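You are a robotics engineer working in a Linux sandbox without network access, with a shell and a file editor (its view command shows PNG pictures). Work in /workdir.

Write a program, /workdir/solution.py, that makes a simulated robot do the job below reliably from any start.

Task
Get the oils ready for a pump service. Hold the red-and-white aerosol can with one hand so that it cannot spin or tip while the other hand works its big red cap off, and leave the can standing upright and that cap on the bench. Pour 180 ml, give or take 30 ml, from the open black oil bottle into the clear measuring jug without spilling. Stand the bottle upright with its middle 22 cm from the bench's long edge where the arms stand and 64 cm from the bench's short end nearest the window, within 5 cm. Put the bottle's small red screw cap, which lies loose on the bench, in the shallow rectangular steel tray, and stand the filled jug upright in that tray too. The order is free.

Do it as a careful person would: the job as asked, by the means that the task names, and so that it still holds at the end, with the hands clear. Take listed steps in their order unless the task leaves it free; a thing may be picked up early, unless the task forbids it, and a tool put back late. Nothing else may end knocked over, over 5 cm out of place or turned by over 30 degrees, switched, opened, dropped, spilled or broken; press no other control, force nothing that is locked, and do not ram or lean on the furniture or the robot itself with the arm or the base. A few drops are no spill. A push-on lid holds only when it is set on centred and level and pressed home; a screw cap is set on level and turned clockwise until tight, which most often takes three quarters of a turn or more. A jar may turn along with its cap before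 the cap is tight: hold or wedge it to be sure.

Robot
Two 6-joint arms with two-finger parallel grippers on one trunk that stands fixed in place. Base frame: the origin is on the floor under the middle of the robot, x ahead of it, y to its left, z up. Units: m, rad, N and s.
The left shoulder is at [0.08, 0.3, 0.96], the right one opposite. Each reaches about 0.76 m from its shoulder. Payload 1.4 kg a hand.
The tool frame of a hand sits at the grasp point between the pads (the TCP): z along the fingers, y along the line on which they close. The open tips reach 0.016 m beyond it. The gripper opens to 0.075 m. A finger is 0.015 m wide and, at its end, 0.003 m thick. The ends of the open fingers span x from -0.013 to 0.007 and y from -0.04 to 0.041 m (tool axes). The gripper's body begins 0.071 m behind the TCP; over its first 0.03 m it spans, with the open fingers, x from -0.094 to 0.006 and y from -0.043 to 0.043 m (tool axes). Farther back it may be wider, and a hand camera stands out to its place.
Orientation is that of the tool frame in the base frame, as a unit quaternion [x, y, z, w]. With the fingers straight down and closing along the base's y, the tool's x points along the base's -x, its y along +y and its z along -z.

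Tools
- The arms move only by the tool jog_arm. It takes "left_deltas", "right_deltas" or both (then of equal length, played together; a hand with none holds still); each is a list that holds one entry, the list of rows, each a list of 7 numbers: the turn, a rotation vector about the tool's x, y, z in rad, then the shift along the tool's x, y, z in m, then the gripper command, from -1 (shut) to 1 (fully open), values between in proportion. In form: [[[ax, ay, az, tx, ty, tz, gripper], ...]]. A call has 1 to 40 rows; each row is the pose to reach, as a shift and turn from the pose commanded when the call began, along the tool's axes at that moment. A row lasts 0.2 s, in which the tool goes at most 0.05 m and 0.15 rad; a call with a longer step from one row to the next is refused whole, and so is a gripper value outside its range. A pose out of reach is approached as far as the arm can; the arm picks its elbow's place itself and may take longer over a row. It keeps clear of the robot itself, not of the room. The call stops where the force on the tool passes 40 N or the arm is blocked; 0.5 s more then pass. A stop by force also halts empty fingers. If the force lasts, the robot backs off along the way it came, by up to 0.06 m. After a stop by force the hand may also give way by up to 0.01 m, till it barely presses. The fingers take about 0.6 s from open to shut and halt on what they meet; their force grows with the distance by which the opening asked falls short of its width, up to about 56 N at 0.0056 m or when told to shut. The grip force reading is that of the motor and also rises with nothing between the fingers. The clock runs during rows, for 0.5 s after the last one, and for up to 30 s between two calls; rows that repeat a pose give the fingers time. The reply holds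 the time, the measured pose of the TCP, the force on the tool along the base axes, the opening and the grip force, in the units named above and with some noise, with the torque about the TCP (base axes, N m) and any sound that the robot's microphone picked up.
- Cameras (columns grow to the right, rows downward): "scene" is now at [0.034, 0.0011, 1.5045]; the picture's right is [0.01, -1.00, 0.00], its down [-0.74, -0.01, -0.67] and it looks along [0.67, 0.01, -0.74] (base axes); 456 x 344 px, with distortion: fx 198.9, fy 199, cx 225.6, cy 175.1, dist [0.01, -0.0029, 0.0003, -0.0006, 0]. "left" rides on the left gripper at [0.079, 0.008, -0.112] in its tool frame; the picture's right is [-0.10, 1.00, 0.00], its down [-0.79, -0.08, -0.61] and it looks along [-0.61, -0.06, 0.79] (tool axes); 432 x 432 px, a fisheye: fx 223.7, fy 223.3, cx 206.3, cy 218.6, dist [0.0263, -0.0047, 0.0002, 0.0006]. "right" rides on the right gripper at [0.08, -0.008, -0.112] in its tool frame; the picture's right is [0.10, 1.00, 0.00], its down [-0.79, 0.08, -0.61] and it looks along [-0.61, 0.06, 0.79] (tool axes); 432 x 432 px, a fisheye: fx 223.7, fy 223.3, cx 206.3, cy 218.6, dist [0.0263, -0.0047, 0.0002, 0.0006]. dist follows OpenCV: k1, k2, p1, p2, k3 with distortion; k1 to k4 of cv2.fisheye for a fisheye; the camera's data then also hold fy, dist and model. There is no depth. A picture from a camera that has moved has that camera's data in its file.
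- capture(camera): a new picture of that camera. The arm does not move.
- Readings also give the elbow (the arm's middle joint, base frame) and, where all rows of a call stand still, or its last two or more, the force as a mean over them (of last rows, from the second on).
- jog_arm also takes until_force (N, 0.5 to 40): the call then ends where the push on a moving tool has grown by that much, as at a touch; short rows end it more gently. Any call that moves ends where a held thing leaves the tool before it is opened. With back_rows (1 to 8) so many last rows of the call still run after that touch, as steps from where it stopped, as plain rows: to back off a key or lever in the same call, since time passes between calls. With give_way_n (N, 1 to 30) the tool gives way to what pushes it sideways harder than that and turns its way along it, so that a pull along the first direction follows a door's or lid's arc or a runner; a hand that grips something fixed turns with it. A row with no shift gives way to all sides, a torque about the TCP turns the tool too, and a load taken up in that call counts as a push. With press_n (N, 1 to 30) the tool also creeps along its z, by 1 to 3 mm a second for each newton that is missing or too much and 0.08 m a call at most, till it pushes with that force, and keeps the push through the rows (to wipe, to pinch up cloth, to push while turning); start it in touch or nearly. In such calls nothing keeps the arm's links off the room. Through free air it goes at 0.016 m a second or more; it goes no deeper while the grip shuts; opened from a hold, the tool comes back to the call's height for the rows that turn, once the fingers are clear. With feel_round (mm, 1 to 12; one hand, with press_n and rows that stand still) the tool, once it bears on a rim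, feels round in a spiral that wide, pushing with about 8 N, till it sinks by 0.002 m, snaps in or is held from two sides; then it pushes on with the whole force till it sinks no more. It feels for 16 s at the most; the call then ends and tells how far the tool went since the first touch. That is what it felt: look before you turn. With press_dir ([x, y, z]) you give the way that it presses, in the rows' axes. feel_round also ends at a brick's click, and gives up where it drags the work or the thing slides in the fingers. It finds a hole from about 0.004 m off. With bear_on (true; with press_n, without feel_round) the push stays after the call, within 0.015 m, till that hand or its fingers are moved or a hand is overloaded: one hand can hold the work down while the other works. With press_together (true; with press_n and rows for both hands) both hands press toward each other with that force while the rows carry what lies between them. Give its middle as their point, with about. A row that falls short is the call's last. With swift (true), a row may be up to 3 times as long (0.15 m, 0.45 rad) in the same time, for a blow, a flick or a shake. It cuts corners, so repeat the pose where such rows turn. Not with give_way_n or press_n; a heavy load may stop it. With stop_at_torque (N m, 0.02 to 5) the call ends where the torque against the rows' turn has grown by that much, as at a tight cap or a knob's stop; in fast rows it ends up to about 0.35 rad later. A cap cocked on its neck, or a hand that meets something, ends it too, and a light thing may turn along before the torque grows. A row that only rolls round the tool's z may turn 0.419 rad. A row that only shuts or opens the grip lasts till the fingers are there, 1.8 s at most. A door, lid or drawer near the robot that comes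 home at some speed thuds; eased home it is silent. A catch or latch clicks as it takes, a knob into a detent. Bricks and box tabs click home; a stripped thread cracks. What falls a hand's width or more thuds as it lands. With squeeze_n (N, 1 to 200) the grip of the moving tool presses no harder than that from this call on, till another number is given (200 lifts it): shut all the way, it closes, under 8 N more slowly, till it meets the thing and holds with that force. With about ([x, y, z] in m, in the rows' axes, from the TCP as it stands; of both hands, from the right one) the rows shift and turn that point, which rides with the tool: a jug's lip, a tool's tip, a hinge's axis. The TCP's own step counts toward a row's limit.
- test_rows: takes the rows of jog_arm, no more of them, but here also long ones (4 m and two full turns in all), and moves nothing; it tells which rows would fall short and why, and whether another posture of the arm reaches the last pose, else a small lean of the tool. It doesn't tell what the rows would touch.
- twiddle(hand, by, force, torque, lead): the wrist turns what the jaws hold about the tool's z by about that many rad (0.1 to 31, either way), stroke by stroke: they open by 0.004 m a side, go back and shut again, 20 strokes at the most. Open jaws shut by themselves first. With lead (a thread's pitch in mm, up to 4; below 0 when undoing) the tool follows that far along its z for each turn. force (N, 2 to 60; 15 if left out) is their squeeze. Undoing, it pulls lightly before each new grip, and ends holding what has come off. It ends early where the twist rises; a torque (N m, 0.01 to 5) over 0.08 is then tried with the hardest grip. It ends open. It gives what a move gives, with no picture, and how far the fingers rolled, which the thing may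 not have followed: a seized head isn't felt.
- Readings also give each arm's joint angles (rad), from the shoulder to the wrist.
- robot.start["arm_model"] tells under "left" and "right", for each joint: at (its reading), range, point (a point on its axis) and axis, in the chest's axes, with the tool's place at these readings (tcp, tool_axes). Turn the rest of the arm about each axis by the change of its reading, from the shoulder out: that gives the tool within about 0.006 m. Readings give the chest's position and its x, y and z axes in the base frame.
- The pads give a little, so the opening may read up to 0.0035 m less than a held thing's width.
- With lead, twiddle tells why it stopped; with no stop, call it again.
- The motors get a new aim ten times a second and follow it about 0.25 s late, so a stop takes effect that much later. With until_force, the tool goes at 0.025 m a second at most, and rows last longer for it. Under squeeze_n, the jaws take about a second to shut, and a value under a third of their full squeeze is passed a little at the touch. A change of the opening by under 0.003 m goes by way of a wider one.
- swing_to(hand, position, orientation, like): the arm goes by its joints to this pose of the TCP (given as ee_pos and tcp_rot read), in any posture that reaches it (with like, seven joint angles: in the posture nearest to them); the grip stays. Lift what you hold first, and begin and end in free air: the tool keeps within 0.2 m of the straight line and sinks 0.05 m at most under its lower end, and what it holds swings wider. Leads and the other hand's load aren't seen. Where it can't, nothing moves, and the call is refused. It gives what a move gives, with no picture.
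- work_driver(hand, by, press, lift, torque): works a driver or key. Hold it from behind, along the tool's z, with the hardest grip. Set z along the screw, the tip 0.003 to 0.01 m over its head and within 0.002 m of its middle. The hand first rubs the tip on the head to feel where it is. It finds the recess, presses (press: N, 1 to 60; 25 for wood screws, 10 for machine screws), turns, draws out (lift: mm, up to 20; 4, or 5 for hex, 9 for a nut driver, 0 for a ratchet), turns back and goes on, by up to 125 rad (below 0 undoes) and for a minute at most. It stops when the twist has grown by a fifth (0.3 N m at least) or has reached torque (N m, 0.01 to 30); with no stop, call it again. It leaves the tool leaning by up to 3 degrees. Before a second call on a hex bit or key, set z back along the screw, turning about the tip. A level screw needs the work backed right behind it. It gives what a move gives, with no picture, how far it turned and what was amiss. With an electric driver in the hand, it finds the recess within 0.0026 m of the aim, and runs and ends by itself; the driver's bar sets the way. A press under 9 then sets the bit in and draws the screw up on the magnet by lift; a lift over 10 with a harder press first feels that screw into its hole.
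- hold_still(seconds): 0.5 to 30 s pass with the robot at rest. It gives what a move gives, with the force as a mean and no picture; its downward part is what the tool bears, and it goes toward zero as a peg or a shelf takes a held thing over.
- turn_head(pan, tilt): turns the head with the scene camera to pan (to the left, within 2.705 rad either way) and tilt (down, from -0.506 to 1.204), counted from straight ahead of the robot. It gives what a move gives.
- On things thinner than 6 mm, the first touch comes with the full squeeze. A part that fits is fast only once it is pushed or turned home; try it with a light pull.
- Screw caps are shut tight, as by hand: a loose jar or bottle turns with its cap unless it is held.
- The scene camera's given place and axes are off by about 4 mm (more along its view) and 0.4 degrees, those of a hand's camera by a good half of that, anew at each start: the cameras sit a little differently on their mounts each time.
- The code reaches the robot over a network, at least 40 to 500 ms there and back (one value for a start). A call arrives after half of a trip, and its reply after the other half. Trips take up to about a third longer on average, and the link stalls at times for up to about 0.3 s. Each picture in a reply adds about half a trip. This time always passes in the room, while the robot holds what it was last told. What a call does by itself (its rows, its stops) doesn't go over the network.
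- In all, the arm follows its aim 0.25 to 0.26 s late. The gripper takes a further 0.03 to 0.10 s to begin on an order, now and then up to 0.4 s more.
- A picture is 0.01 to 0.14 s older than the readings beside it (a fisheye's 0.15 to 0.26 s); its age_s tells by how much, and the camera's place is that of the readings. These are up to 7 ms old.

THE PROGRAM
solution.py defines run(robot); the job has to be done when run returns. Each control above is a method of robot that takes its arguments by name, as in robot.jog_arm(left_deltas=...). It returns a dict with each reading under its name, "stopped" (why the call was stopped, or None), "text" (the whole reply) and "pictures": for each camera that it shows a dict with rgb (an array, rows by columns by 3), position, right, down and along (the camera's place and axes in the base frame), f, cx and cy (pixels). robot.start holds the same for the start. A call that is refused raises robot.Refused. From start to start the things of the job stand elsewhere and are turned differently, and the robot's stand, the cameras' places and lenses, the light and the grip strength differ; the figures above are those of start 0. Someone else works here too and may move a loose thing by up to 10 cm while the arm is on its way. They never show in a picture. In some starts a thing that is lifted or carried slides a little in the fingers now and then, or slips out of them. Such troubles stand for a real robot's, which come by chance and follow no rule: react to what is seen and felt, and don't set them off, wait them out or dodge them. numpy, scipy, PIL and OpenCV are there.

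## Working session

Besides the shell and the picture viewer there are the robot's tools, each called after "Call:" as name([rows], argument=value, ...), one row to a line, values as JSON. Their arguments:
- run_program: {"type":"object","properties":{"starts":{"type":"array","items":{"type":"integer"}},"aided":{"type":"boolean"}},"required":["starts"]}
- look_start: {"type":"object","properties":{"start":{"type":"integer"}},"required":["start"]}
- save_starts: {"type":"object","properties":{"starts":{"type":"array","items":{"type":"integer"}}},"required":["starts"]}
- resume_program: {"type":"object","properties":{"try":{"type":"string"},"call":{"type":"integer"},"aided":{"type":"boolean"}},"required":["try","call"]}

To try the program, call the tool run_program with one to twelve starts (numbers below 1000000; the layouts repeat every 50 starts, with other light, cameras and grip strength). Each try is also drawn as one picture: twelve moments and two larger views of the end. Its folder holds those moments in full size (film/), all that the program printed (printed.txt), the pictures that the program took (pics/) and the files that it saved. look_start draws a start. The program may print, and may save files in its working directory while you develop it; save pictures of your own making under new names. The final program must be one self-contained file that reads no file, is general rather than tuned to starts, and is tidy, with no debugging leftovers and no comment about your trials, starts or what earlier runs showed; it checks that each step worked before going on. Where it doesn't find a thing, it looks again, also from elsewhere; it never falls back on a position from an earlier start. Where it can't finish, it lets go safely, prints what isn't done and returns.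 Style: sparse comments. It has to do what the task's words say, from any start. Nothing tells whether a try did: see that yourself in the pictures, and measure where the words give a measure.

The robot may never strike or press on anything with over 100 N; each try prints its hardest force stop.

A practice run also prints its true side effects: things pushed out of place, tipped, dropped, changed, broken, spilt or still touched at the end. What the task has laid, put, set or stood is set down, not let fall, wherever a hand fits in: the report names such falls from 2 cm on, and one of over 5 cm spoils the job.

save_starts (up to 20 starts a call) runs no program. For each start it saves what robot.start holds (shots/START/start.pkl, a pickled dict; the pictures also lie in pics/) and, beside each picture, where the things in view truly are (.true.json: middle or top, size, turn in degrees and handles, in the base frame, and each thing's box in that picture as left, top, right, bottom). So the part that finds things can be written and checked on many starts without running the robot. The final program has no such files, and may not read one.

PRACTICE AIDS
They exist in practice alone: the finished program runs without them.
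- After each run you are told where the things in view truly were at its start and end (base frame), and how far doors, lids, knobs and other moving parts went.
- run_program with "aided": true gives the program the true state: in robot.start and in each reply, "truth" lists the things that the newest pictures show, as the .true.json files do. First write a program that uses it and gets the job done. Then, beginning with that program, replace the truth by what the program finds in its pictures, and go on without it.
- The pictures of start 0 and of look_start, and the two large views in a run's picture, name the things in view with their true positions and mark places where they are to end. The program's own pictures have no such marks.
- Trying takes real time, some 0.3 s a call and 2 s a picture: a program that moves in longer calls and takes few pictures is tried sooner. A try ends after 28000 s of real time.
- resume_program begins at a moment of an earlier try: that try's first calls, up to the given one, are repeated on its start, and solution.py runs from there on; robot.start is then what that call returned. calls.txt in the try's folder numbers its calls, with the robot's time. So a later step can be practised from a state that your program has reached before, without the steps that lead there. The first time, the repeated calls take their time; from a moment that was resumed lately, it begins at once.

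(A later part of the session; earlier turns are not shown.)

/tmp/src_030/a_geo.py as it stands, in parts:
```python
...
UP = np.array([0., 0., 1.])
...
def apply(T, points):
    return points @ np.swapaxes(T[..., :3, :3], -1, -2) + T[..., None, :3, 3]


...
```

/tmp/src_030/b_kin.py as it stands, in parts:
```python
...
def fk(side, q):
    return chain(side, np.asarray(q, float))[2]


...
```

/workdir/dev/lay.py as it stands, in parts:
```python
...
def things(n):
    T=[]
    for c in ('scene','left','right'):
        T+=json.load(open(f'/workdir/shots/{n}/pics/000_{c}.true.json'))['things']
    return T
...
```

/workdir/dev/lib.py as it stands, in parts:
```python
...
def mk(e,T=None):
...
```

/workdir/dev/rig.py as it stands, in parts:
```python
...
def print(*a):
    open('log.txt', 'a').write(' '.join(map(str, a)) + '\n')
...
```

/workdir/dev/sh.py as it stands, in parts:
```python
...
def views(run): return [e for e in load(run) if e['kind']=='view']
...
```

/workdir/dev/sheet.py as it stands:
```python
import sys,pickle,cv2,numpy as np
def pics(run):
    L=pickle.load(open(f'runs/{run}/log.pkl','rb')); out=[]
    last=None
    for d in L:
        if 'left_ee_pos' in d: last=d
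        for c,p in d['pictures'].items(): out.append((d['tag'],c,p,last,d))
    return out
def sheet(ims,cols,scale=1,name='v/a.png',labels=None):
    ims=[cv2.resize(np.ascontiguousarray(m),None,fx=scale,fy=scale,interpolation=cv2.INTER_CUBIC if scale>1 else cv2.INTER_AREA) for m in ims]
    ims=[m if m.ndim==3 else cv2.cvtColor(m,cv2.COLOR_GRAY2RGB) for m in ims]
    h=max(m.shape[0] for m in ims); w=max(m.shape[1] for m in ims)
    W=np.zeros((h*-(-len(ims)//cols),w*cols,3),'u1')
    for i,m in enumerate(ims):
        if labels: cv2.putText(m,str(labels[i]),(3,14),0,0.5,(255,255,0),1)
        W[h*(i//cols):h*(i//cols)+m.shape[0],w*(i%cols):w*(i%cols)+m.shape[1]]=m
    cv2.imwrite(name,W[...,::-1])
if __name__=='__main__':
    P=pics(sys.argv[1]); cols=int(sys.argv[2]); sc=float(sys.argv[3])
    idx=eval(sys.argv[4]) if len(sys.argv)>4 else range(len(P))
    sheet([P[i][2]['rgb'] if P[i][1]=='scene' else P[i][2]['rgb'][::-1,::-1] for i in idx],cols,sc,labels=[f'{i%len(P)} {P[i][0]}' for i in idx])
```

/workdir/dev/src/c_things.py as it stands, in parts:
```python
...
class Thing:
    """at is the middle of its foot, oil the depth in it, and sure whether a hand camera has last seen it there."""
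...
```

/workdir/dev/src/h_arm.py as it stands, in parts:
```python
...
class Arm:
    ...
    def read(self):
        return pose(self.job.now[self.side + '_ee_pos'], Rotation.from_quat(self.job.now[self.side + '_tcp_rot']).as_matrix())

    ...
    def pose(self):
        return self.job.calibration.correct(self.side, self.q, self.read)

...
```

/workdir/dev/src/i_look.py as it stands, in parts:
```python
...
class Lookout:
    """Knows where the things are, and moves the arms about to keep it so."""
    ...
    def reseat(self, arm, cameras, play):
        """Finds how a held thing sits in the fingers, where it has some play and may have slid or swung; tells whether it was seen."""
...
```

```bash
cd /workdir; cat dev/src/a_geo.py dev/src/c_things.py dev/src/d_plan.py; cat dev/lib.py; cat dev/jugchk.py; cat dev/fake.py
```

```text
"""Uncaps the aerosol can, pours 180 ml of oil, and puts the bottle, its cap and the jug in their places."""
import itertools
from collections import Counter
from dataclasses import dataclass, replace

import cv2
import numpy as np
from scipy.spatial import cKDTree
from scipy.spatial.transform import Rotation

BENCH_Z = 0.78
UP = np.array([0., 0., 1.])
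SIDES = ('left', 'right')


class Trouble(Exception):
    """A step did not work and may be tried again."""


class Cramped(Trouble):
    """No way was found with the clearance asked for."""


# ---------------------------------------------------------------- geometry

def rot(v):
    v = np.asarray(v, float)
    return Rotation.from_rotvec(v.reshape(-1, 3)).as_matrix().reshape(v.shape + (3,))


def rotvec(R):
    return Rotation.from_matrix(R.reshape(-1, 3, 3)).as_rotvec().reshape(R.shape[:-1])


def turn(axis, angle):
    return rot(np.multiply.outer(angle, np.eye(3)[axis]))


def dot(a, b):
    return np.einsum('...i,...i', a, b)


def heading(angle):
    return np.stack([np.cos(angle), np.sin(angle), np.zeros_like(angle)], -1)


def bearing(v):
    return np.arctan2(v[..., 1], v[..., 0])


def wrap(angle, period=2 * np.pi):
    return (angle + period / 2) % period - period / 2


def apart(a, b):
    return np.hypot(*(np.asarray(a)[:2] - np.asarray(b)[:2]))


def grid(*axes):
    return np.stack(np.meshgrid(*axes, indexing='ij'), -1).reshape(-1, len(axes))


def aimed(azimuth, dip, roll=0.):
    """Tool axes for fingers that point along an azimuth and dip below the horizontal."""
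    return turn(2, azimuth) @ turn(1, np.pi / 2 + np.asarray(dip)) @ turn(2, roll)


def pose(p, R):
    p, R = np.asarray(p, float), np.asarray(R)
    T = np.zeros(np.broadcast_shapes(p.shape[:-1], R.shape[:-2]) + (4, 4))
    T[..., :3, :3], T[..., :3, 3], T[..., 3, 3] = R, p, 1
    return T


def moved(T, shift):
    return pose(T[..., :3, 3] + shift, T[..., :3, :3])


def apply(T, points):
    return points @ np.swapaxes(T[..., :3, :3], -1, -2) + T[..., None, :3, 3]


def offset(a, b):
    """Shift and turn from pose a to pose b, in base axes."""
    return np.concatenate([b[..., :3, 3] - a[..., :3, 3], rotvec(b[..., :3, :3] @ np.swapaxes(a[..., :3, :3], -1, -2))], -1)


def nudged(T, d):
    return pose(T[..., :3, 3] + d[..., :3], rot(d[..., 3:]) @ T[..., :3, :3])


def line(a, b, step=0.02, swing=0.07):
    d = offset(a, b)
    n = int(max(np.linalg.norm(d[:3]) / step, np.linalg.norm(d[3:]) / swing)) + 1
    return nudged(a, np.outer(np.arange(1, n + 1) / n, d))


def lines(*poses):
    return np.concatenate([poses[0][None]] + [line(a, b) for a, b in zip(poses, poses[1:])])


# ---------------------------------------------------------------- the things

CAN_R, CAN_TOP, BIG_CAP_FOOT, BIG_CAP_H = 0.033, 0.161, 0.130, 0.046
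JUG_H, JUG_FLOOR, JUG_INNER, JUG_WALL, JUG_TAPER = 0.145, 0.0025, 0.0475, 0.002, 0.075
TRAY_X, TRAY_Y, TRAY_H, TRAY_FLOOR = 0.092, 0.065, 0.022, 0.002
MOUTH = 0.218

# Upright blocks with rounded corners: x, y, half length, half width, corner radius, bottom, top.
BLOCKS = {kind: np.array(blocks, float) for kind, blocks in {
    'can': [(0, 0, 0, 0, CAN_R, 0, BIG_CAP_FOOT + BIG_CAP_H)],
    'open can': [(0, 0, 0, 0, CAN_R, 0, CAN_TOP)],
    'big cap': [(0, 0, 0, 0, CAN_R, 0, BIG_CAP_H)],
    'small cap': [(0, 0, 0, 0, 0.02, 0, 0.022)],
    'bottle': [(0, 0, 0.0415, 0.012, 0.017, 0, 0.166), (0, 0, 0.027, 0.006, 0.019, 0.166, 0.19), (0, 0, 0, 0, 0.018, 0.19, 0.223)],
    'jug': [(0, 0, 0, 0, 0.052, 0, 0.035), (0, 0, 0, 0, 0.061, 0.035, JUG_H), (0.08, 0, 0.021, 0.01, 0, 0.03, 0.14), (-0.058, 0, 0, 0, 0.014, 0.125, JUG_H)],
    'tray': [(x, 0, 0, TRAY_Y, 0.003, 0, TRAY_H) for x in (-TRAY_X, TRAY_X)] + [(0, y, TRAY_X, 0, 0.003, 0, TRAY_H) for y in (-TRAY_Y, TRAY_Y)],
    'clutter': [(1, 0, 1, 2, 0, 0, 0.14)],
}.items()}


def section(half_x, half_y, radius, z, n=24):
    u = heading((np.arange(n) + 0.5) * 2 * np.pi / n)
    return np.sign(u) * [half_x, half_y, 0] + radius * u + z * UP


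def skin(kind):
    """Points on the surface of a thing, in its own frame."""
    rings = [section(hx, hy, r, z, 12) + [x, y, 0] for x, y, hx, hy, r, z0, z1 in BLOCKS[kind]
             for z in np.linspace(z0, z1, 2 + int((z1 - z0) / 0.045))]
    sides = [(ring + np.roll(ring, 1, 0))[::3] / 2 for ring in rings]
    return np.vstack(rings + sides + [rings[0] / 2])


def laden(kind, hold, width):
    """Spheres in the tool frame that outline a hand with a thing in it."""
    points = apply(hold, skin(kind))
    return np.vstack([hand_balls(width), np.c_[points, np.zeros(len(points))]])


@dataclass(eq=False)
class Thing:
    """at is the middle of its foot, oil the depth in it, and sure whether a hand camera has last seen it there."""
    kind: str
    at: np.ndarray
    yaw: float = 0.
    oil: float = 0.
    sure: bool = False

    @property
    def frame(self):
        return pose(self.at, turn(2, self.yaw))

    @property
    def middle(self):
        return self.at + 0.5 * BLOCKS[self.kind][:, 6].max() * UP

    def gap(self, points):
        local, blocks = (points - self.at) @ turn(2, self.yaw), BLOCKS[self.kind]
        dx, dy = (np.abs(local[..., i, None] - blocks[:, i]) - blocks[:, i + 2] for i in (0, 1))
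        flat = np.hypot(np.maximum(dx, 0), np.maximum(dy, 0)) + np.minimum(np.maximum(dx, dy), 0) - blocks[:, 4]
        high = local[..., 2, None] - blocks[:, 6]
        return (np.hypot(np.maximum(flat, 0), np.maximum(high, 0)) + np.minimum(np.maximum(flat, high), 0)).min(-1)


@dataclass
class Grips:
    """Ways to take one kind of thing: tool poses in its frame, and the level or downward ways in to them."""
    poses: np.ndarray
    ways: np.ndarray
    merit: np.ndarray
    opening: float
    width: float
    tolerance: float = 0.005


AZIMUTHS = np.arange(48) * np.pi / 24


def camera_drop(dip):
    return 0.098 * np.cos(dip) - 0.11 * np.sin(dip)


def can_grips():
    azimuth, dip = grid(AZIMUTHS, [0.14, 0.22, 0.3]).T
    p = np.outer(np.maximum(camera_drop(dip) + 0.021, 0.085), UP) - 0.003 * heading(azimuth)
    return Grips(pose(p, aimed(azimuth, dip)), 0.1 * heading(azimuth), -0.04 * dip, OPEN, 0.065)


def cap_grasps(hold):
    """Grasps on the big cap from the side opposite the hand that holds the can."""
    azimuth, dip = grid([bearing(np.linalg.inv(hold)[:3, 2]) + np.pi], [0.5, 0.7]).T
    return Grips(pose((BIG_CAP_FOOT + 0.028) * UP - 0.007 * heading(azimuth), aimed(azimuth, dip)), 0.09 * heading(azimuth), 0.01 * dip, OPEN, 2 * CAN_R)


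def bottle_grips():
    azimuth, dip = grid([0, np.pi], [0.15, 0.25, 0.35, 0.45]).T
    p = np.outer(np.maximum(camera_drop(dip) + 0.032, 0.09), UP) - (0.003 + 0.045 * dip[:, None]) * heading(azimuth)
    return Grips(pose(p, aimed(azimuth, dip)), 0.1 * heading(azimuth), -0.02 * dip, OPEN, 0.057)


def neck_grips():
    azimuth, dip = grid(AZIMUTHS, [0.35, 0.55, 0.75]).T
    return Grips(pose(0.215 * UP - 0.003 * heading(azimuth), aimed(azimuth, dip)), 0.06 * heading(azimuth) - 0.04 * UP, 0 * dip, 0.065, 0.032)


def small_cap_grips():
    azimuth, dip = grid(AZIMUTHS, [0.73, 0.88, 1.05, 1.25]).T
    return Grips(pose(0.02 * UP - 0.005 * heading(azimuth), aimed(azimuth, dip)), 0.015 * heading(azimuth) - 0.07 * UP, 0 * dip, 0.065, 0.0385, 0.0025)


def jug_grips():
    """Pinches on the wall, away from the handle and the spout."""
    azimuth, dip, side = grid(AZIMUTHS[np.abs(np.cos(AZIMUTHS)) > 0.7], [0.5, 0.62, 0.75, 0.95], [-1, 1]).T
    depth = np.minimum(0.006 + 0.016 * dip, 0.018)
    p = (JUG_INNER + JUG_TAPER * (JUG_H - 0.018)) * heading(azimuth + side * np.pi / 2) + np.outer(JUG_H - depth, UP)
    p += (0.5 * (depth + 0.007 / np.cos(dip)) / np.tan(dip) - 0.007)[:, None] * heading(azimuth)
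    R = turn(2, azimuth) @ turn(0, -side * JUG_TAPER) @ aimed(0., dip)
    merit = -0.02 * np.sin(azimuth) ** 2 - 0.05 * np.maximum(0.75 - dip, 0)
    return Grips(pose(p, R), np.outer(np.ones_like(dip), -0.065 * UP), merit, 0.04, 0.0055, 0.0045)


# ---------------------------------------------------------------- planning

OUT_OF_REACH = {side: [] for side in SIDES}


def body_gap(points):
    """The distance to the plate that the arms stand on, to their feet and to the head's mast."""
    x, y, z = np.moveaxis(points, -1, 0)
    plate = np.hypot(np.maximum(x - 0.17, 0), np.maximum(z - 0.88, 0)) + np.minimum(np.maximum(x - 0.17, z - 0.88), 0)
    feet = np.sqrt((x - 0.06) ** 2 + (np.abs(y) - 0.3) ** 2 + np.maximum(z - 0.97, 0) ** 2) - 0.07
    return np.min([plate, feet, np.hypot(x + 0.05, y) - 0.06], 0)


class Space:
    """What an arm has to keep clear of."""

    def __init__(self, things, other_arm=None):
        self.things, self.other_arm = things, other_arm

    def gap(self, centres, radii):
        gaps = [(thing.gap(centres) - radii).min(-1) for thing in self.things] + [np.ones(centres.shape[:-2])]
        if self.other_arm is not None:
            points, sizes = self.other_arm
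            for group in (sizes == 0, sizes > 0):
                distance, nearest = cKDTree(points[group]).query(centres, distance_upper_bound=0.15)
                gaps.append((distance - np.r_[sizes[group], 0][nearest] - radii).min(-1) - 0.008)
        return np.min(gaps, 0)

    def clearance(self, side, q, centres, radii):
        gaps = [self.gap(centres, radii), (body_gap(centres) - radii)[..., 3:].min(-1)]
        return np.min(gaps + [0.3 * (np.abs(q - posture).max(-1) - 0.1) for posture in OUT_OF_REACH[side]], 0)

    def rate(self, side, paths, hand, enough=0.04):
        """For each path of tool poses: its clearance, with a little added for joints far from their ends."""
        q = ik(side, paths)
        free = slack(q).min(-1)
        score = np.full(len(paths), -1.)
        for part in np.array_split(np.flatnonzero(free > 0.04), 1 + q.size // 3000):
            if len(part):
                gap = self.clearance(side, q[part], *arm_balls(side, q[part], hand)).min(-1)
                score[part] = np.minimum(gap, enough) + 0.04 * (np.minimum(free[part], 0.3) - 0.3)
        return score

    def route(self, side, start, goal, hand, carrying):
        """Tool poses from start to goal: straight and as low as may be when carrying, else by the joints."""
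        margin, lowest = (0.022, 0.012) if carrying else (0.035, 0.035)

        def leg(a, b):
            if carrying:
                return line(a, b)
            qa, qb = ik(side, a), ik(side, b)
            n = int(max(np.abs(qb - qa).sum() / 0.13, np.abs(qb - qa)[:3].max() / 0.06)) + 1
            return fk(side, qa + np.outer(np.arange(1, n + 1) / n, qb - qa))

        def room(poses):
            q = ik(side, poses)
            centres, radii = arm_balls(side, q, hand)
            gap = np.minimum(self.clearance(side, q, centres, radii), ((centres[..., 2] - radii).min(-1) - BENCH_Z) * margin / lowest)
            return np.where(slack(q) > -0.03, gap, -1)

        def detours():
            yield []
            rng, whole = np.random.default_rng(0), offset(start, goal)
            for aside in [-0.03, 0.03, -0.06, 0.06, -0.1, 0.1] * carrying:
                yield [moved(nudged(start, whole / 2), aside * heading(bearing(whole) + np.pi / 2))]
            for z in np.arange(min(start[2, 3], goal[2, 3]) + lowest, 1.26, lowest):
                yield [moved(T, (z - T[2, 3]) * UP) for T in (start, goal) if T[2, 3] < z - 0.005]
            for spread in np.linspace(0.3, 1.3, 150):
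                yield [moved(nudged(start, whole * (t + spread * rng.uniform(-0.3, 0.3))), spread * rng.uniform([-0.15, -0.15, 0], [0.12, 0.15, 0.3])) for t in (0, 1)]

        ends = np.array([start, goal])
        at_ends, best = room(ends), (-1, None)
        for vias in detours():
            if vias and (room(np.array(vias)) < 0).any():
                continue
            stops = [start, *vias, goal]
            legs = [leg(a, b) for a, b in zip(stops, stops[1:])]
            path = np.concatenate(legs)
            away = np.linalg.norm(path[:, None, :3, 3] - ends[:, :3, 3], axis=-1)
            short = (room(path) - np.minimum((at_ends - 0.003 + 0.2 * away).min(-1), margin)).min()
            if short > best[0]:
                best = short, legs
            if short >= 0:
                break
        if best[0] < -0.014:
            raise Cramped('no free way for the arm')
        return best[1]

import sys,glob,time,os; sys.path.insert(0,'/workdir/dev')
from sh import *
for f in sorted(glob.glob('/workdir/dev/src/[a-i]_*.py')): exec(compile(open(f).read(),f,'exec'))
np.set_printoptions(precision=1,suppress=True,linewidth=200)
def note(*a): pass
def mk(e,T=None):
    v=View(e['picture']); v.T=e['T'] if T is None else T; solids=[]; v.covers=[]
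    for s,a in e['arms'].items():
        if s==e['camera']:
            tool=pose(e['now'][s+'_ee_pos'],Rotation.from_quat(e['now'][s+'_tcp_rot']).as_matrix())
            solids+=[apply(v.T@np.linalg.inv(v.read)@tool,part) for part in hand_solids(a['width'])]
        else: v.covers+=arm_solids(s,a['q'],a['width'])
    v.free=v.without(solids)
    return v
def rq(now,side):
    raw,m=now[side+'_joint angles'],-1 if side=='left' else 1
    return np.array([m*raw[0],raw[1],raw[3],raw[4],m*(raw[5]-np.pi/2),m*raw[6]])

def sight(v,at,others=()):
    d=np.linalg.norm(at+.05*UP-v.eye)
    return Sight(v,[c for c in v.covers+[apply(t.frame,skin(t.kind)) for t in others] if np.linalg.norm(c.mean(0)-v.eye)<d])
def survey(V):
    v=mk(V[3]); v.rgb=np.mean([V[i]['picture']['rgb'] for i in (1,2,3)],0).astype('f4'); return v
RUNS=sorted(p.split('/')[-1] for p in glob.glob('/workdir/runs/01[02]_*'))
def err(f,t):
    per={'jug':2*np.pi,'bottle':np.pi,'tray':np.pi}.get(f.thing.kind)
    return '%.2f/%.2f [%4.0f%4.0f%s]'%(f.quality,f.share,*(1e3*(f.thing.at[:2]-t[:2])),'%4.0f°'%np.degrees(wrap(f.thing.yaw-t[3],per)) if per else '')
def crop(v,p,half,size=400,marks=(),gain=1):
    z=(p-v.eye)/np.linalg.norm(p-v.eye); x=np.cross(z,UP); x/=np.linalg.norm(x); y=np.cross(z,x)
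    g=np.linspace(-half,half,size); im=np.clip(gain*sample(v.rgb,v.project(p+g[None,:,None]*x+g[:,None,None]*y),cv2.INTER_CUBIC),0,255).astype('u1')
    for cues,T,col in marks:
        e=np.linalg.inv(T)@np.r_[v.eye,1]
        for c in cues:
            k=np.ones(len(c.points),bool) if c.faces is None else np.not_equal(*((f*(e[:3]-c.points)).sum(1)>0 for f in c.faces))
            r=apply(T,c.points[k])-v.eye; r=r/(r@z)[:,None]*np.linalg.norm(p-v.eye)
            for a,b in zip(r@x,r@y): cv2.circle(im,(int(round((a+half)/2/half*(size-1))),int(round((b+half)/2/half*(size-1)))),1,col,-1)
    return im
exec(open('/workdir/dev/lib.py').read())
for run in sys.argv[1:]:
    V=views(run); out=[]; n=0
    for i,e in enumerate(V[:130]):
        if e['camera']!='left' or not(e['tag']=='fill.gauge' or e['tag']=='check_hold.reseat' and e['arms']['right']['held']=='bottle'): continue
        n+=1
        if n>4 and n%5 or n>45: continue
        v=mk(e); kind,at,yaw,oil=e['things']['jug']; jug=Thing('jug',at,yaw,oil)
        a=e['arms']['right']; v.covers.append(apply(fk('right',a['q'])@a['hold'],skin('bottle')))
        s=Sight(v,[]); t0=time.time(); cues=s.cues(jug)
        near=at+grid(*[np.arange(-.009,.0091,.003)]*2,[-.003,0,.003]); m=s.match(cues,pose(near,turn(2,yaw)),.002); dt=time.time()-t0
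        far=at+grid(*[np.arange(-.1,.1,.006)]*2,[0]); far=far[np.linalg.norm(far-at,axis=1)>.03]; f=s.match(cues,pose(far,turn(2,yaw)),.002)
        q=lambda m:m[0]/np.maximum(m[1],.4)
        out.append('%.0f:%.0f/%.0f'%(1e3*oil,100*q(m).max(),100*q(f).max()))
    print(run[4:],'%.2fs'%dt,'%.2f'%m[1].mean(),*out,flush=True)
import sys,os,pickle,time; sys.path.insert(0,'/workdir/dev')
from lay import things
D='/tmp/fake'+(sys.argv[2] if len(sys.argv)>2 else ''); os.makedirs(D,exist_ok=True); os.chdir(D)
exec(open('/workdir/solution.py').read())
class Fake:
    def __init__(s,n):
        s.start=pickle.load(open(f'/workdir/shots/{n}/start.pkl','rb')); s.now=dict(s.start); s.T=things(n); s.first=True
        s.cmd={k:pose(s.now[k+'_ee_pos'],Rotation.from_quat(s.now[k+'_tcp_rot']).as_matrix()) for k in SIDES}
    def jog_arm(s,**kw):
        for k in SIDES:
            if k+'_deltas' in kw:
                rows=np.array(kw[k+'_deltas'][0]); T=s.cmd[k]=s.cmd[k]@pose(rows[-1,3:6],rot(rows[-1,:3])); q=ik(k,T); m=-1 if k=='left' else 1
                s.now=dict(s.now,clock=s.now['clock']+.2*len(rows)+.5,stopped=None,text='')
                s.now[k+'_ee_pos']=T[:3,3]; s.now[k+'_tcp_rot']=Rotation.from_matrix(T[:3,:3]).as_quat(); s.now[k+'_joint angles']=[m*q[0],q[1],0,q[2],q[3],m*q[4]+np.pi/2,m*q[5]]
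                s.now[k+'_grip_width']=max((rows[-1,6]+1)/2*.075,W[k])
        return s.now
    def swing_to(s,hand,position,orientation,like):
        L=np.linalg.inv(s.cmd[hand])@pose(position,Rotation.from_quat(orientation).as_matrix())
        return s.jog_arm(**{hand+'_deltas':[[[*rotvec(L[:3,:3]),*L[:3,3],2*s.now[hand+'_grip_width']/.075-1]]]})
    class Refused(Exception): pass
    def turn_head(s,**k): return s.now
    def hold_still(s,**k): return s.now
    def capture(s,camera):
        r=dict(pictures=s.start['pictures'],truth=s.T if s.first else []); s.first=False; return r
W={'left':0,'right':0}
for k in WEIGHT: WEIGHT[k]*=1e-5
ML_WEIGHT=0; Arm.STICK=Arm.STICK*0.2
def about(s):
    s.scene=s.snap(); s.edge,s.end=TRUTH['edge'],TRUTH['end']; s.goal=np.array([s.edge+.22,s.end+.64,BENCH_Z])
    s.things={k:Thing(k,np.r_[t[:2],BENCH_Z],t[3]*(k in('bottle','jug','tray')),0,True) for k,t in TRUTH.items() if k in('can','bottle','jug','tray','small cap')}
Job.look_about=about
MOVE=[]
def review(s,arm,focus=None,head=True):
    if MOVE and focus is s.things['jug'] and s.holder('bottle'):
        rng=np.random.default_rng(MOVE.pop()); jug=focus
        for _ in range(200):
            t=replace(jug,at=jug.at+rng.uniform(.06,.1)*heading(np.array(rng.uniform(0,6.3))))
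            if Space(s.standing(jug)).gap(apply(t.frame,skin('jug'))[None],0)[0]>.008 and t.at[0]>s.edge+.07 and not s.in_tray(t): jug.at=t.at; return False
    if focus: focus.sure=True
    return True
Job.review=review; Job.confirm=lambda *a:True
Calibration.count=lambda s,side:4
Job.bench_map=lambda s:(np.zeros(PLANE.shape[:2],'f4'),0)
Job.track=lambda s,sight,t,lift=0:Find(t,.5,1)
def spot(s,a,c,play):
    if c[0] and c[0] is not a: W[c[0].side]=.065
    return True
Job.reseat=spot
def sc(s,h,p): W[p.side]=.065; return h.pose@h.hold
Job.sight_cap=sc; Job.update=lambda *a:'there'
c0=Job.lift
DIPS=[]
def close(s,a,n,g,k): DIPS.extend([-np.arcsin(g.poses[k,2,2])]*(n.kind=='jug')); W[a.side]=g.width; return c0(s,a,n,g,k)
Job.lift=close; Job.measure_bench=lambda s:0; Sight.refine=lambda s,t,*a:Find(t,.5,1)
l0=Job.let_go
def let_go(s,a): W[a.side]=0; l0(s,a)
Job.let_go=let_go
def oil_band(v,at,most): return 0,min(most-.009+.003,.0245)
_print=print
for n in eval(sys.argv[1]):
    open('log.txt','w'); TRUTH.clear(); LOG.clear(); DIPS.clear(); t=time.time(); r=Fake(n%50); MOVE[:]=[n]*(n>=50); W.update(left=0,right=0); out=[]
    print=lambda *a:out.append(a[0])
    plain_run(r)
    L=[l.split() for l in open('log.txt')]
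    top={}
    for e in LOG:
        if e['kind']=='move' and e['held']:
            k=e['held'][-3:]+('N' if e['held']=='bottle' and np.linalg.inv(e['hold'])[2,3]>.19 else ''); top[k]=max(top.get(k,0),(fk(e['side'],e['commands'])@e['hold'])[:,2,3].max()-BENCH_Z)
    tops=' '.join('%s%.0f'%(k,1e3*v) for k,v in top.items() if k in('can','jug','tleN'))+' '+''.join({'stow_cap':'c','uncap':'U','fill_jug':'F','stand_bottle':'b','stow_jug':'j'}[l[1]] for l in L if l[0]=='==')+' %.0fs'%(time.time()-t)
    num=lambda l:[1000*float(x) for x in l[1:4] if x.replace('.','').replace('-','').isdigit()][0]
    if len(sys.argv)>3 and not out[:-1] and not any(l[0]=='TROUBLE' and 'yet' not in l for l in L): _print(n,'ok%s'%('+y'*any('yet' in l for l in L)+'+r'*(sum(l[:3]==['closed','small','cap'] for l in L)-1)+'+j'*(sum(l[:2]==['closed','jug'] for l in L)-1)+''.join('(%.2f)'%d for d in DIPS if d<.7)),tops,flush=True); continue
    _print(n,tops,'%.0fs'%(time.time()-t),'%.0f'%r.now['clock'],' '.join('!'+'_'.join(l[1:7]) if l[0]=='TROUBLE' else f"{l[0][0]}{l[1][:3]}:{num(l):.0f}" for l in L if l[0] in('grip','place','meet','TROUBLE') or l[:2]==['pour','plan']),*out[:-1],flush=True)
```

```bash
cd /workdir; cat dev/sh.py | head -40; cat dev/sum.sh dev/lg.sh; ls runs | tail -30; grep -h "spot bottle" runs/031_*/log.txt | cut -c1-170
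```

```text
import sys,pickle,cv2,numpy as np
sys.path.insert(0,'/workdir/dev')
from sheet import sheet
def load(run): return pickle.load(open(f'/workdir/runs/{run}/log.pkl','rb'))
def views(run): return [e for e in load(run) if e['kind']=='view']
def up(e,im=None):
    im=e['picture']['rgb'] if im is None else im
    return im if e['camera']=='scene' else im[::-1,::-1]
if __name__=='__main__':
    V=views(sys.argv[1]); idx=eval(sys.argv[4]) if len(sys.argv)>4 else range(len(V))
    sheet([up(V[i]) for i in idx],int(sys.argv[2]),float(sys.argv[3]),labels=[f"{i%len(V)} {V[i]['tag']}" for i in idx])
#!/bin/bash
# events of a batch
cd /workdir; for r in runs/$1_*; do echo "# $r"; grep -E "^(TROUBLE|STOP|SHORT|DRIFT|DEEPER|NOT|CRASH|SWING|review .|register failed|HEARD [^p])" $r/log.txt | cut -c1-${2:-130} | uniq -c; done
#!/bin/bash
# key lines of a run's log
grep -v '   ~' /workdir/runs/$1/log.txt | grep -E "${2:-^==|TROUBLE|STOP|HEARD|CRASH|NOT FOUND|^closed|^place|^review .|^spot|^meet|register failed|^cpu|^edges|Error}" | cut -c1-${3:-170}
021_start21
022_start21
022_start36
022_start4
023_start21
024_start0
025_start0
026_start36
027_start36
028_start36
029_start21
029_start34
029_start4
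029_start63
030_start16
030_start23
030_start27
030_start59
030_start74
030_start81
030_start88
030_start9
031_start1
031_start12
031_start21
031_start23
031_start36
031_start4
031_start55
031_start59
spot bottle [0.6 -0.0 0.7 -0.1 -0.1] 0.20/0.58 [202.6 202.6 202.0 202.2 30.7]
spot bottle [1.7 -1.6 0.5 0.1 -0.4] 0.16/0.60 [107.4 107.2 159.3 27.6 28.0]
spot bottle [-1.8 -0.5 2.9 0.1 -0.0] 0.22/0.43 [222.2 221.3 205.4 206.4 206.2]
spot bottle [-6.5 5.8 -10.7 -0.0 0.2] 0.44/0.69 0.25/0.49 [657.1 657.4 656.4 650.7 242.4]
spot bottle [2.5 4.6 9.0 0.0 0.1] 0.20/0.43 0.05/0.26 [234.9 235.5 234.9 231.9 51.7 57.3]
spot bottle [-3.4 -2.6 2.2 0.1 -0.0] 0.28/0.61 0.09/0.38 [361.2 361.1 68.8 65.9 64.7]
spot bottle [6.4 -6.9 -68.7 0.1 0.2] 0.24/0.59 [185.4 185.2 178.4 190.2 180.8]
spot bottle [0.3 0.1 0.7 0.1 -0.1] 0.24/0.59 [240.2 192.8 183.3 240.2 240.2 239.9]
spot bottle [0.4 -3.1 0.2 -0.1 0.1] 0.22/0.60 [214.1 214.5 68.7 211.7 18.4]
spot bottle [1.2 -0.7 -0.5 -0.0 0.0] 0.20/0.60 [202.8 199.6 201.4 198.9 191.4]
spot bottle [-1.2 -1.4 4.4 -0.1 0.0] 0.21/0.42 [208.4 206.7 149.9 140.4 157.5]
spot bottle [-2.3 4.3 -4.1 -0.1 0.2] 0.29/0.47 0.18/0.27 [463.6 461.8 457.1 118.3 117.6]
spot bottle [-0.2 2.7 1.9 -0.2 -0.2] 0.21/0.47 0.16/0.30 [362.6 362.5 360.0 44.6 359.9]
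spot bottle [-1.2 -0.3 2.2 -0.1 -0.1] 0.29/0.71 0.22/0.37 [506.3 506.8 506.0 505.7 393.7]
spot bottle [4.0 -6.6 0.0 0.0 -0.0] 0.24/0.41 [182.1 181.1 100.9 90.4 109.1]
spot bottle [2.5 0.5 -1.0 0.0 0.0] 0.21/0.41 [173.0 131.3 112.3 126.8 141.7]
spot bottle [1.1 0.4 -0.3 0.1 -0.0] 0.20/0.72 [199.4 201.0 43.6 43.5 41.8]
spot bottle [-0.7 0.3 0.1 0.1 -0.1] 0.15/0.72 [149.5 69.9 70.3 70.2 46.6]
spot bottle [-1.7 0.4 3.7 -0.0 -0.1] 0.21/0.44 [198.1 207.2 196.9 195.4 197.1]
spot bottle [-2.1 -1.8 -12.9 0.0 -0.1] 0.43/0.76 0.19/0.37 [597.8 598.1 598.8 262.8 262.2]
spot bottle [-0.1 6.8 -1.5 -0.0 0.1] 0.15/0.47 0.06/0.26 [186.3 186.9 186.4 185.8 30.5 -6.6]
spot bottle [-0.3 1.6 4.7 -0.0 -0.0] 0.27/0.59 0.04/0.22 [303.4 302.9 299.1 299.6 9.3 1.0]
spot bottle [2.3 -5.9 -60.5 -0.1 -0.0] 0.24/0.60 [199.5 196.8 184.3 201.3 201.5 201.5]
spot bottle [0.1 -0.1 0.3 0.1 0.1] 0.24/0.59 [237.4 187.3 172.5 237.0 237.7 237.8]
spot bottle [0.2 -0.3 -1.5 -0.1 -0.0] 0.24/0.60 [237.5 179.7 180.5 234.4 237.8 237.8]
spot bottle [-1.4 -1.9 -0.2 -0.0 -0.1] 0.19/0.59 [183.3 183.3 181.7 172.2 28.1]
spot bottle [-0.9 -0.1 1.1 -0.0 -0.0] 0.20/0.58 [202.3 202.2 193.5 26.2 41.8]
spot bottle [2.9 -0.1 -3.5 0.1 0.1] 0.16/0.44 [151.5 151.4 143.7 146.9 146.4]
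spot bottle [3.7 -1.4 -24.6 0.1 -0.1] 0.14/0.27 0.12/0.28 [225.7 225.9 225.8 224.8 224.9]
spot bottle [1.6 3.3 -47.3 0.3 0.1] 0.19/0.60 [203.7 203.6 203.6 203.3 207.1 207.0]
spot bottle [0.1 -0.2 -0.3 0.2 -0.1] 0.19/0.59 [237.4 181.1 184.1 237.8 237.7]
spot bottle [-0.1 0.3 -1.9 0.3 0.0] 0.18/0.60 [238.1 190.5 201.9 218.4 236.4]
spot bottle [1.3 0.0 5.3 0.1 0.1] 0.20/0.43 [197.0 198.6 191.3 191.5 191.4]
spot bottle [-0.8 -2.0 -17.0 -0.1 0.1] 0.20/0.35 0.13/0.28 [301.0 301.3 303.7 300.3 301.8 96.8]
spot bottle [-2.3 -3.4 -1.3 -0.1 0.0] 0.16/0.36 0.13/0.31 [282.6 282.6 282.9 281.8 276.6 259.9]
spot bottle [-0.4 -0.3 4.9 -0.0 0.1] 0.27/0.65 0.12/0.32 [386.2 388.2 386.3 384.2 353.2 375.1]
spot bottle [3.6 5.7 2.0 0.1 -0.0] 0.19/0.47 [177.5 177.6 180.0 173.0 175.2 174.7]
spot bottle [-0.4 0.1 -58.4 0.2 -0.0] 0.20/0.60 [171.1 171.1 170.8 166.7 173.9 173.9]
spot bottle [0.6 0.1 0.5 0.2 0.2] 0.23/0.59 [225.8 176.0 176.5 227.0 227.2]
spot bottle [-2.8 2.4 4.8 -0.0 0.1] 0.17/0.40 [157.0 157.3 131.3 138.1 138.4]
spot bottle [-4.3 -0.1 -0.1 0.0 -0.1] 0.17/0.25 0.19/0.26 [354.0 353.7 198.3 248.4 256.7]
spot bottle [0.4 1.8 -2.6 -0.1 0.0] 0.13/0.28 0.11/0.29 [243.4 244.4 238.7 232.3 231.4]
spot bottle [1.6 -1.5 2.9 0.1 -0.1] 0.17/0.50 0.12/0.29 [290.3 289.7 286.9 281.8 7.5]
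spot bottle [-0.4 -1.8 -2.4 -0.1 0.0] 0.20/0.41 [200.5 200.2 200.0 178.3 178.7 178.8]
spot bottle [-0.3 0.1 -0.5 -0.1 0.1] 0.20/0.41 [199.5 198.9 175.5 177.7 177.7]
spot bottle [-0.7 2.3 -1.1 0.0 -0.1] 0.21/0.44 [200.9 203.9 180.3 164.3 177.1]
spot bottle [3.9 1.2 2.5 -0.0 -0.1] 0.45/0.78 0.18/0.34 [623.0 622.6 614.6 209.1 554.6]
spot bottle [-4.3 -1.1 4.1 -0.1 0.2] 0.19/0.53 0.15/0.43 [331.2 320.9 316.4 192.9 210.0]
spot bottle [1.7 0.9 -0.9 -0.0 0.1] 0.26/0.64 0.03/0.22 [294.5 292.9 293.0 293.3 15.7 15.2]
spot bottle [1.2 -4.1 -6.4 -0.1 -0.1] 0.42/0.76 0.10/0.21 [509.7 509.6 509.3 222.7 487.6]
spot bottle [-0.3 3.7 -2.3 0.1 -0.0] 0.20/0.47 0.03/0.12 [229.5 229.3 228.6 209.2 186.7]
spot bottle [0.2 0.6 3.3 -0.0 0.0] 0.23/0.64 0.01/0.03 [237.9 238.3 237.7 51.8 52.0]
spot bottle [1.4 -2.5 -0.8 -0.0 -0.1] 0.41/0.76 0.17/0.28 [578.4 578.0 252.7 258.7 247.8]
spot bottle [-1.8 1.6 -0.5 0.2 0.2] 0.20/0.48 0.06/0.19 [265.0 264.6 260.8 257.3 227.1]
spot bottle [1.1 2.2 -0.8 -0.1 -0.1] 0.25/0.64 0.05/0.13 [289.5 291.1 286.6 60.7 60.6]
spot bottle [0.2 -2.4 1.1 -0.1 0.0] 0.23/0.47 [231.7 232.2 214.1 214.5 214.4]
spot bottle [-0.2 -0.4 -0.3 -0.1 -0.0] 0.24/0.47 [242.1 242.6 224.9 224.2 224.3]
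spot bottle [-0.9 1.4 0.2 -0.1 -0.2] 0.19/0.54 [188.9 187.9 184.8 188.1 -3.4]
spot bottle [-0.2 0.8 0.4 0.1 -0.1] 0.19/0.55 [190.0 189.2 167.1 9.6 9.7]
spot bottle [1.2 -1.3 1.6 0.3 -0.2] 0.12/0.58 [120.1 43.7 116.5 103.4 116.4]
spot bottle [-0.8 1.7 -1.4 -0.1 -0.0] 0.16/0.58 [154.8 154.8 152.1 132.5 127.3]
spot bottle [0.9 0.6 1.8 -0.0 -0.0] 0.23/0.44 [224.3 224.8 201.4 200.9 201.1]
spot bottle [-3.4 7.7 -4.9 0.1 0.1] 0.44/0.78 0.19/0.39 [608.0 607.0 597.9 210.9 210.5]
spot bottle [-2.7 4.6 11.7 0.0 -0.1] 0.24/0.57 0.16/0.41 [380.7 379.7 379.3 255.6 44.1]
spot bottle [3.5 0.0 1.4 -0.1 0.2] 0.25/0.58 0.06/0.20 [304.2 303.8 300.1 50.5 51.5 51.4]
spot bottle [5.9 -10.3 -4.6 -0.1 -0.1] 0.21/0.48 [160.8 161.4 121.9 126.3 127.3 126.6]
spot bottle [2.0 0.7 -1.0 0.2 -0.0] 0.23/0.51 [223.9 222.9 220.5 176.7 196.8 197.3]
spot bottle [-0.5 -0.5 -1.0 0.2 -0.2] 0.21/0.50 [212.9 213.6 199.5 196.9 196.0]
spot bottle [-0.4 0.9 -2.8 0.4 0.0] 0.16/0.56 [152.5 154.3 152.6 153.9 -5.2]
spot bottle [-1.2 0.3 -1.0 -0.0 -0.1] 0.18/0.53 [179.9 183.7 60.5 60.5 4.7]
spot bottle [-1.8 0.9 5.0 0.4 -0.0] 0.22/0.42 [219.4 215.0 208.2 207.7 207.6]
spot bottle [5.2 4.2 -6.8 0.3 -0.1] 0.13/0.28 0.12/0.26 [233.7 233.6 232.0 80.5 47.6]
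spot bottle [0.9 1.6 5.1 0.1 -0.0] 0.17/0.43 0.14/0.30 [306.9 306.0 304.9 299.9 253.1]
spot bottle [-3.2 -0.4 2.9 0.1 -0.0] 0.22/0.61 0.19/0.31 [409.2 408.9 73.5 393.6 61.4]
spot bottle [1.3 -3.6 -68.8 0.2 0.1] 0.22/0.61 [193.2 193.2 192.5 191.5 194.2 193.0]
spot bottle [1.0 0.6 2.3 0.0 0.4] 0.19/0.62 [186.4 147.7 169.2 186.3 186.7]
```

```bash
cd /workdir; cat dev/src/e_camera.py | sed -n 1,85p; cat dev/slips.py
```

```text
# ---------------------------------------------------------------- cameras

def blur(image, sigma):
    return cv2.GaussianBlur(image, (0, 0), sigma)


def masked_blur(image, mask, sigma):
    return blur(image * mask, sigma) / (blur(mask, sigma) + 1e-4)


def sample(image, uv, mode=cv2.INTER_LINEAR):
    flat = np.asarray(uv, np.float32).reshape(-1, 2)
    rows = np.resize(flat, (len(flat) // 1024 + 1, 1024, 2))
    values = cv2.remap(image, rows, None, mode, borderMode=cv2.BORDER_REPLICATE).reshape((-1,) + image.shape[2:])
    return values[:len(flat)].reshape(uv.shape[:-1] + image.shape[2:])


class View:
    """A picture with its lens. read is the camera's pose as reported, T the corrected one."""

    def __init__(self, picture):
        self.rgb = picture['rgb'].astype(np.float32)
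        u, _, vt = np.linalg.svd(np.array([picture['right'], picture['down'], picture['along']], float).T)
        self.read = self.T = pose(picture['position'], u @ vt)
        self.f = np.float32([picture['f'], picture.get('fy', picture['f'])])
        self.c = np.float32([picture['cx'], picture['cy']])
        self.k = np.float32(picture['dist'])
        self.fisheye = picture['model'] == 'fisheye'
        lit = np.ones(self.rgb.shape[:2], bool)
        self.free = lit.astype(np.float32)
        if self.fisheye:
            lit = np.linalg.norm(self.pixels - self.c, axis=-1) < 1.07 * self.f[0]
        self.free, self.covers = np.pad(lit[2:-2, 2:-2], 2).astype(np.float32), []

    @property
    def eye(self):
        return self.T[:3, 3]

    @property
    def pixels(self):
        return np.stack(np.meshgrid(*map(np.arange, self.free.shape[::-1])), -1)

    def stretch(self, a):
        k = self.k
        return 1 + a * (k[0] + a * (k[1] + a * (k[2] + a * k[3] if self.fisheye else k[4])))

    def project(self, points, T=None):
        T = self.T if T is None else T
        return self.lens((points - T[:3, 3]) @ T[:3, :3])

    def lens(self, X):
        r = np.hypot(X[..., 0], X[..., 1]) + 1e-12
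        angle = np.arctan2(r, X[..., 2])
        if not self.fisheye:
            angle = np.tan(np.minimum(angle, 1.15))
        return X[..., :2] * (angle * self.stretch(angle ** 2) / r)[..., None] * self.f + self.c

    def rays(self, uv):
        """Unit directions in the camera's axes."""
        m = (uv - self.c) / self.f
        angle = r = np.hypot(m[..., 0], m[..., 1]) + 1e-12
        for _ in range(5):
            angle = r / self.stretch(angle ** 2)
        if not self.fisheye:
            angle = np.arctan(angle)
        return np.concatenate([m * (np.sin(angle) / r)[..., None], np.cos(angle)[..., None]], -1)

    def inside(self, points):
        return sample(self.free, self.project(points)) > 0.99

    def without(self, solids):
        """The free part of the picture, less what these convex clouds of points cover."""
        free = self.free.copy()
        for points in solids:
            local = (points - self.eye) @ self.T[:3, :3]
            local = local[local[:, 2] > 0.01]
            if len(local) > 2:
                hull = cv2.convexHull(np.float32(local[:, :2] / local[:, 2:]))[:, 0]
                rim = np.linspace(hull, np.roll(hull, -1, 0), 8, axis=1).reshape(-1, 2)
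                corners = np.rint(self.lens(np.c_[rim, np.ones(len(rim))])).astype(np.int32)
                cv2.fillPoly(free, [corners], 0)
                cv2.polylines(free, [corners], True, 0, 9 if self.fisheye else 4)
        return free

# true height of a held thing in the tool frame, over time
exec(open('/workdir/dev/lib.py').read())
import pickle
HALF = {'can': .081, 'big cap': .023, 'small cap': .011, 'bottle': .1115, 'jug': .0725}
for f in sorted(glob.glob('/workdir/runs/0*/log.pkl')):
    run=f.split('/')[-2]
    if run<sys.argv[1]: continue
    L=pickle.load(open(f,'rb')); last={}; out=[]; t0={}
    for e in L:
        if e['kind']=='move':
            if e['held'] is None: last.pop(e['side'],None); t0.pop(e['side'],None)
            else: t0.setdefault(e['side'],e['clock'])
            continue
        for s,a in e['arms'].items():
            k=a['held'] and a['held'].replace('open ','')
            if not k or k not in e['seen']: continue
            T=fk(s,a['q']); t=e['seen'][k]; up=(T@a['hold'])[:3,2]
            h=(T[:3,3]-t[:3])@up+HALF[k]
            if s not in last: last[s]=(np.linalg.inv(a['hold'])[2,3],0,0)
            foot=t[2]-HALF[k]-BENCH_Z
            if abs(h-last[s][0])>.011 and t[4]<40: out.append('%s t+%.0f..%.0f grip %.0f->%.0f foot %.0f->%.0f'%(k,last[s][2],e['clock']-t0.get(s,0),1e3*last[s][0],1e3*h,1e3*last[s][1],1e3*foot))
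            last[s]=(h,foot,e['clock']-t0.get(s,0))
    print(run,'; '.join(out))
```

```bash
cd /workdir; export OMP_NUM_THREADS=1 OPENBLAS_NUM_THREADS=1; cat > dev/reseat_b.py <<'EOF'
exec(open('/workdir/dev/lib.py').read())
class A: pass
def note(*a):
    if a[0]=='spot': OUT.append('%s %s'%(np.round(1e3*a[2][:3]),np.round(1e3*a[-1])))
told2=lambda *a:''
for run in sys.argv[1:]:
    V=views(run)
    for i,e in enumerate(V):
        a=e['arms']['right']
        if e['tag']!='hover.reseat' or a['held']!='bottle': continue
        sc=[f for f in V[i+1:i+4] if f['camera']=='scene' and f['clock']==e['clock']]
        if not sc: print(run,i,'no scene'); continue
        OUT=[]
        for cams in ([e],[sc[0]],[e,sc[0]]):
            J=Lookout.__new__(Lookout); J.things={k:Thing(t[0],t[1],t[2],t[3]) for k,t in e['things'].items()}
            arm=A(); arm.held=J.things['bottle']; arm.pose=fk('right',a['q']); arm.hold=a['hold'].copy(); arm.slid=0.; J.arms={'right':arm}
            J.snap=lambda c,t: mk(c)
            J.reseat(arm,cams,.004)
        t=e['seen'].get('bottle'); 
        print(run,i,'true',None if t is None else np.round(1e3*((t[:3]-apply(arm.pose@a['hold'],.1115*UP[None])[0])@(arm.pose@a['hold'])[:3,:3])),*OUT,sep=' | ',flush=True)
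EOF
python dev/reseat_b.py 031_start1 031_start21 031_start23 031_start12 031_start55 031_start59 2>&1 | cut -c1-260
```

```text
031_start1 | 66 | true | [ 8. -5. -1.] | [ 2. -1.  0.] [107. 103. 159.  62.  24.] | [ 2.  1. -2.] [250. 249. 249. 248. 243.] | [  4.  -3. -11.] [350. 351. 351. 350. 344.]
031_start1 | 109 | true | [ 13. -11.  -9.] | [  6.  -7. -69.] [185. 184. 188. 190. 181.] | [ 7. -2. -7.] [443. 441. 433. 417. 443.] | [  7.  -7. -12.] [636. 635. 633. 381. 351.]
031_start1 | 112 | true | [ 6. -4. 61.] | [0. 0. 1.] [240. 240. 239. 237. 234.] | [ 2. -2.  8.] [187. 187. 129. 128. 110.] | [0. 0. 1.] [403. 403. 401. 398. 381.]
031_start21 | 60 | true | [ 2. -4.  0.] | [-1.  0.  0.] [150.  67.  70.  70.  47.] | [ 3. -1. -5.] [309. 309. 308. 306. 304.] | [-1.  1.  0.] [413. 407. 256. 373. 346.]
031_start21 | 100 | true | [  5. -11.  -3.] | [  2.  -6. -61.] [200. 182. 198. 201. 201.] | [ 1. -5. -3.] [444. 444. 444. 150. 411.] | [ 2. -6. -4.] [653. 653. 364. 359. 363.]
031_start21 | 103 | true | [ 1. -5. 58.] | [ 0. -0.  0.] [237. 238. 237. 237. 232.] | [ 1. -2.  4.] [179. 182. 181.  79.  79.] | [ 0. -0.  0.] [404. 404. 387. 392. 390.]
031_start21 | 106 | true | [ 1. -6. 59.] | [ 0. -0. -2.] [237. 238. 236. 232. 230.] | [ 2. -3.  7.] [164. 164. 164.  70.  69.] | [ 0. -0. -2.] [396. 395. 393. 383. 394.]
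031_start23 | 60 | true | [ 6. -6. -6.] | [-1.  0.  1.] [202. 202. 201.  26.  41.] | [ 1.  2. -7.] [361. 361. 360. 361. 271.] | [0. 2. 0.] [543. 543. 541. 534. 328.]
031_start23 | 74 | true | [-4. -3.  2.] | [  2.   3. -47.] [204. 183. 207. 207. 207.] | [ 0.  5. -1.] [419. 419. 418. 413. 406.] | [ 1.  3. -2.] [610. 611. 610. 413. 412.]
031_start23 | 77 | true | [-4. -4. 49.] | [ 0. -0. -0.] [187. 187. 186. 185. 170.] | [-1.  3.  2.] [210. 209. 209. 210. 208.] | [ 0. -0. -0.] [390. 391. 390. 377. 385.]
031_start23 | 80 | true | [-5. -7. 51.] | [-0.  0. -2.] [183. 183. 179. 178. 171.] | [-4.  5. 10.] [157. 162. 162. 162. 137.] | [-1. -0.  5.] [332. 333. 324. 313. 247.]
031_start23 | 119 | true | [-2. -3. -9.] | [4. 6. 2.] [180. 180. 173. 174. 173.] | [ 2.  2. -8.] [349. 344. 343.  79.  84.] | [  2.   6. -12.] [510. 509. 508. 496. 228.]
031_start23 | 122 | true | [-4. -7. -8.] | [ -0.   0. -58.] [171. 171. 169. 174. 170.] | [ 0. -2. -6.] [425. 425. 425. 418. 410.] | [-1. -0. -9.] [591. 591. 594. 589. 594.]
031_start23 | 125 | true | [-5. -8. 48.] | [1. 0. 1.] [226. 226. 223. 193. 224.] | [-3. -1.  2.] [114. 112. 110.  50.  50.] | [-1. -0.  0.] [306. 307. 308. 300. 294.]
031_start12 | 65 | true | [-1.  5. -1.] | [ 1. -1. -0.] [203. 200. 202. 200. 193.] | [ 1. -3. -5.] [430. 430. 428. 422. 422.] | [ 1.  0. -1.] [610. 610. 609. 601. 589.]
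031_start12 | 107 | true | [ 0. -0. -3.] | [ 4. -7. -0.] [182. 182. 100.  92. 109.] | [ 1. -4. -5.] [412. 411. 411. 409. 309.] | [ 4. -7. -0.] [564. 564. 530. 293. 257.]
031_start12 | 110 | true | [ 1.  8. -3.] | [ 3.  1. -1.] [173. 172. 133. 137. 141.] | [ 2.  3. -7.] [435. 435. 435. 429. 426.] | [ 3.  1. -9.] [613. 614. 612. 613. 607.]
031_start55 | 60 | true | [-3.  0. -6.] | [-1.  2. -1.] [155. 155. 153. 130. 129.] | [-2.  4. -9.] [168. 169. 168. 163. 127.] | [-3.  7. -3.] [295. 295. 294. 293. 220.]
031_start55 | 104 | true | [  3. -13.  -6.] | [  6. -10.  -5.] [162. 161. 123. 127. 127.] | [  1. -10.  -5.] [ 82.  82.  76. -25. -25.] | [  6. -10.  -8.] [275. 275. 268. 127. 127.]
031_start55 | 107 | true | [-5. -1. -0.] | [ 2.  1. -1.] [224. 221. 197. 199. 200.] | [-0.  1. -4.] [108. 108. 108. -25. -25.] | [ 2.  1. -1.] [314. 314. 187. 199. 200.]
031_start55 | 110 | true | [-6. -5. -1.] | [-1. -1. -1.] [216. 216. 192. 194. 198.] | [-1. -3. -6.] [206. 206. 206. -25. -25.] | [-1. -1. -3.] [397. 382. 397. 200. 200.]
031_start59 | 30 | true | [-3.  4.  1.] | [-1.  0. -1.] [180. 185.  61.  60.  59.] | [-0.  2. -5.] [343. 343. 343. 340. 341.] | [-1.  0. -2.] [491. 490. 481. 484. 326.]
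031_start59 | 70 | true | [ -3.  -7. -20.] | [  1.  -4. -69.] [193. 192. 193. 193. 195.] | [ 1. -3. -1.] [ 46.  45.  45. -25. -25.] | [  1.  -4. -10.] [239. 241. 193. 193. 195.]
031_start59 | 73 | true | [-7. -1. 50.] | [1. 1. 2.] [186. 187. 187. 187. 147.] | [-1. -6.  1.] [ 11.  11. -23. -23. -25.] | [1. 1. 2.] [189. 189. 189. 188. 148.]
```

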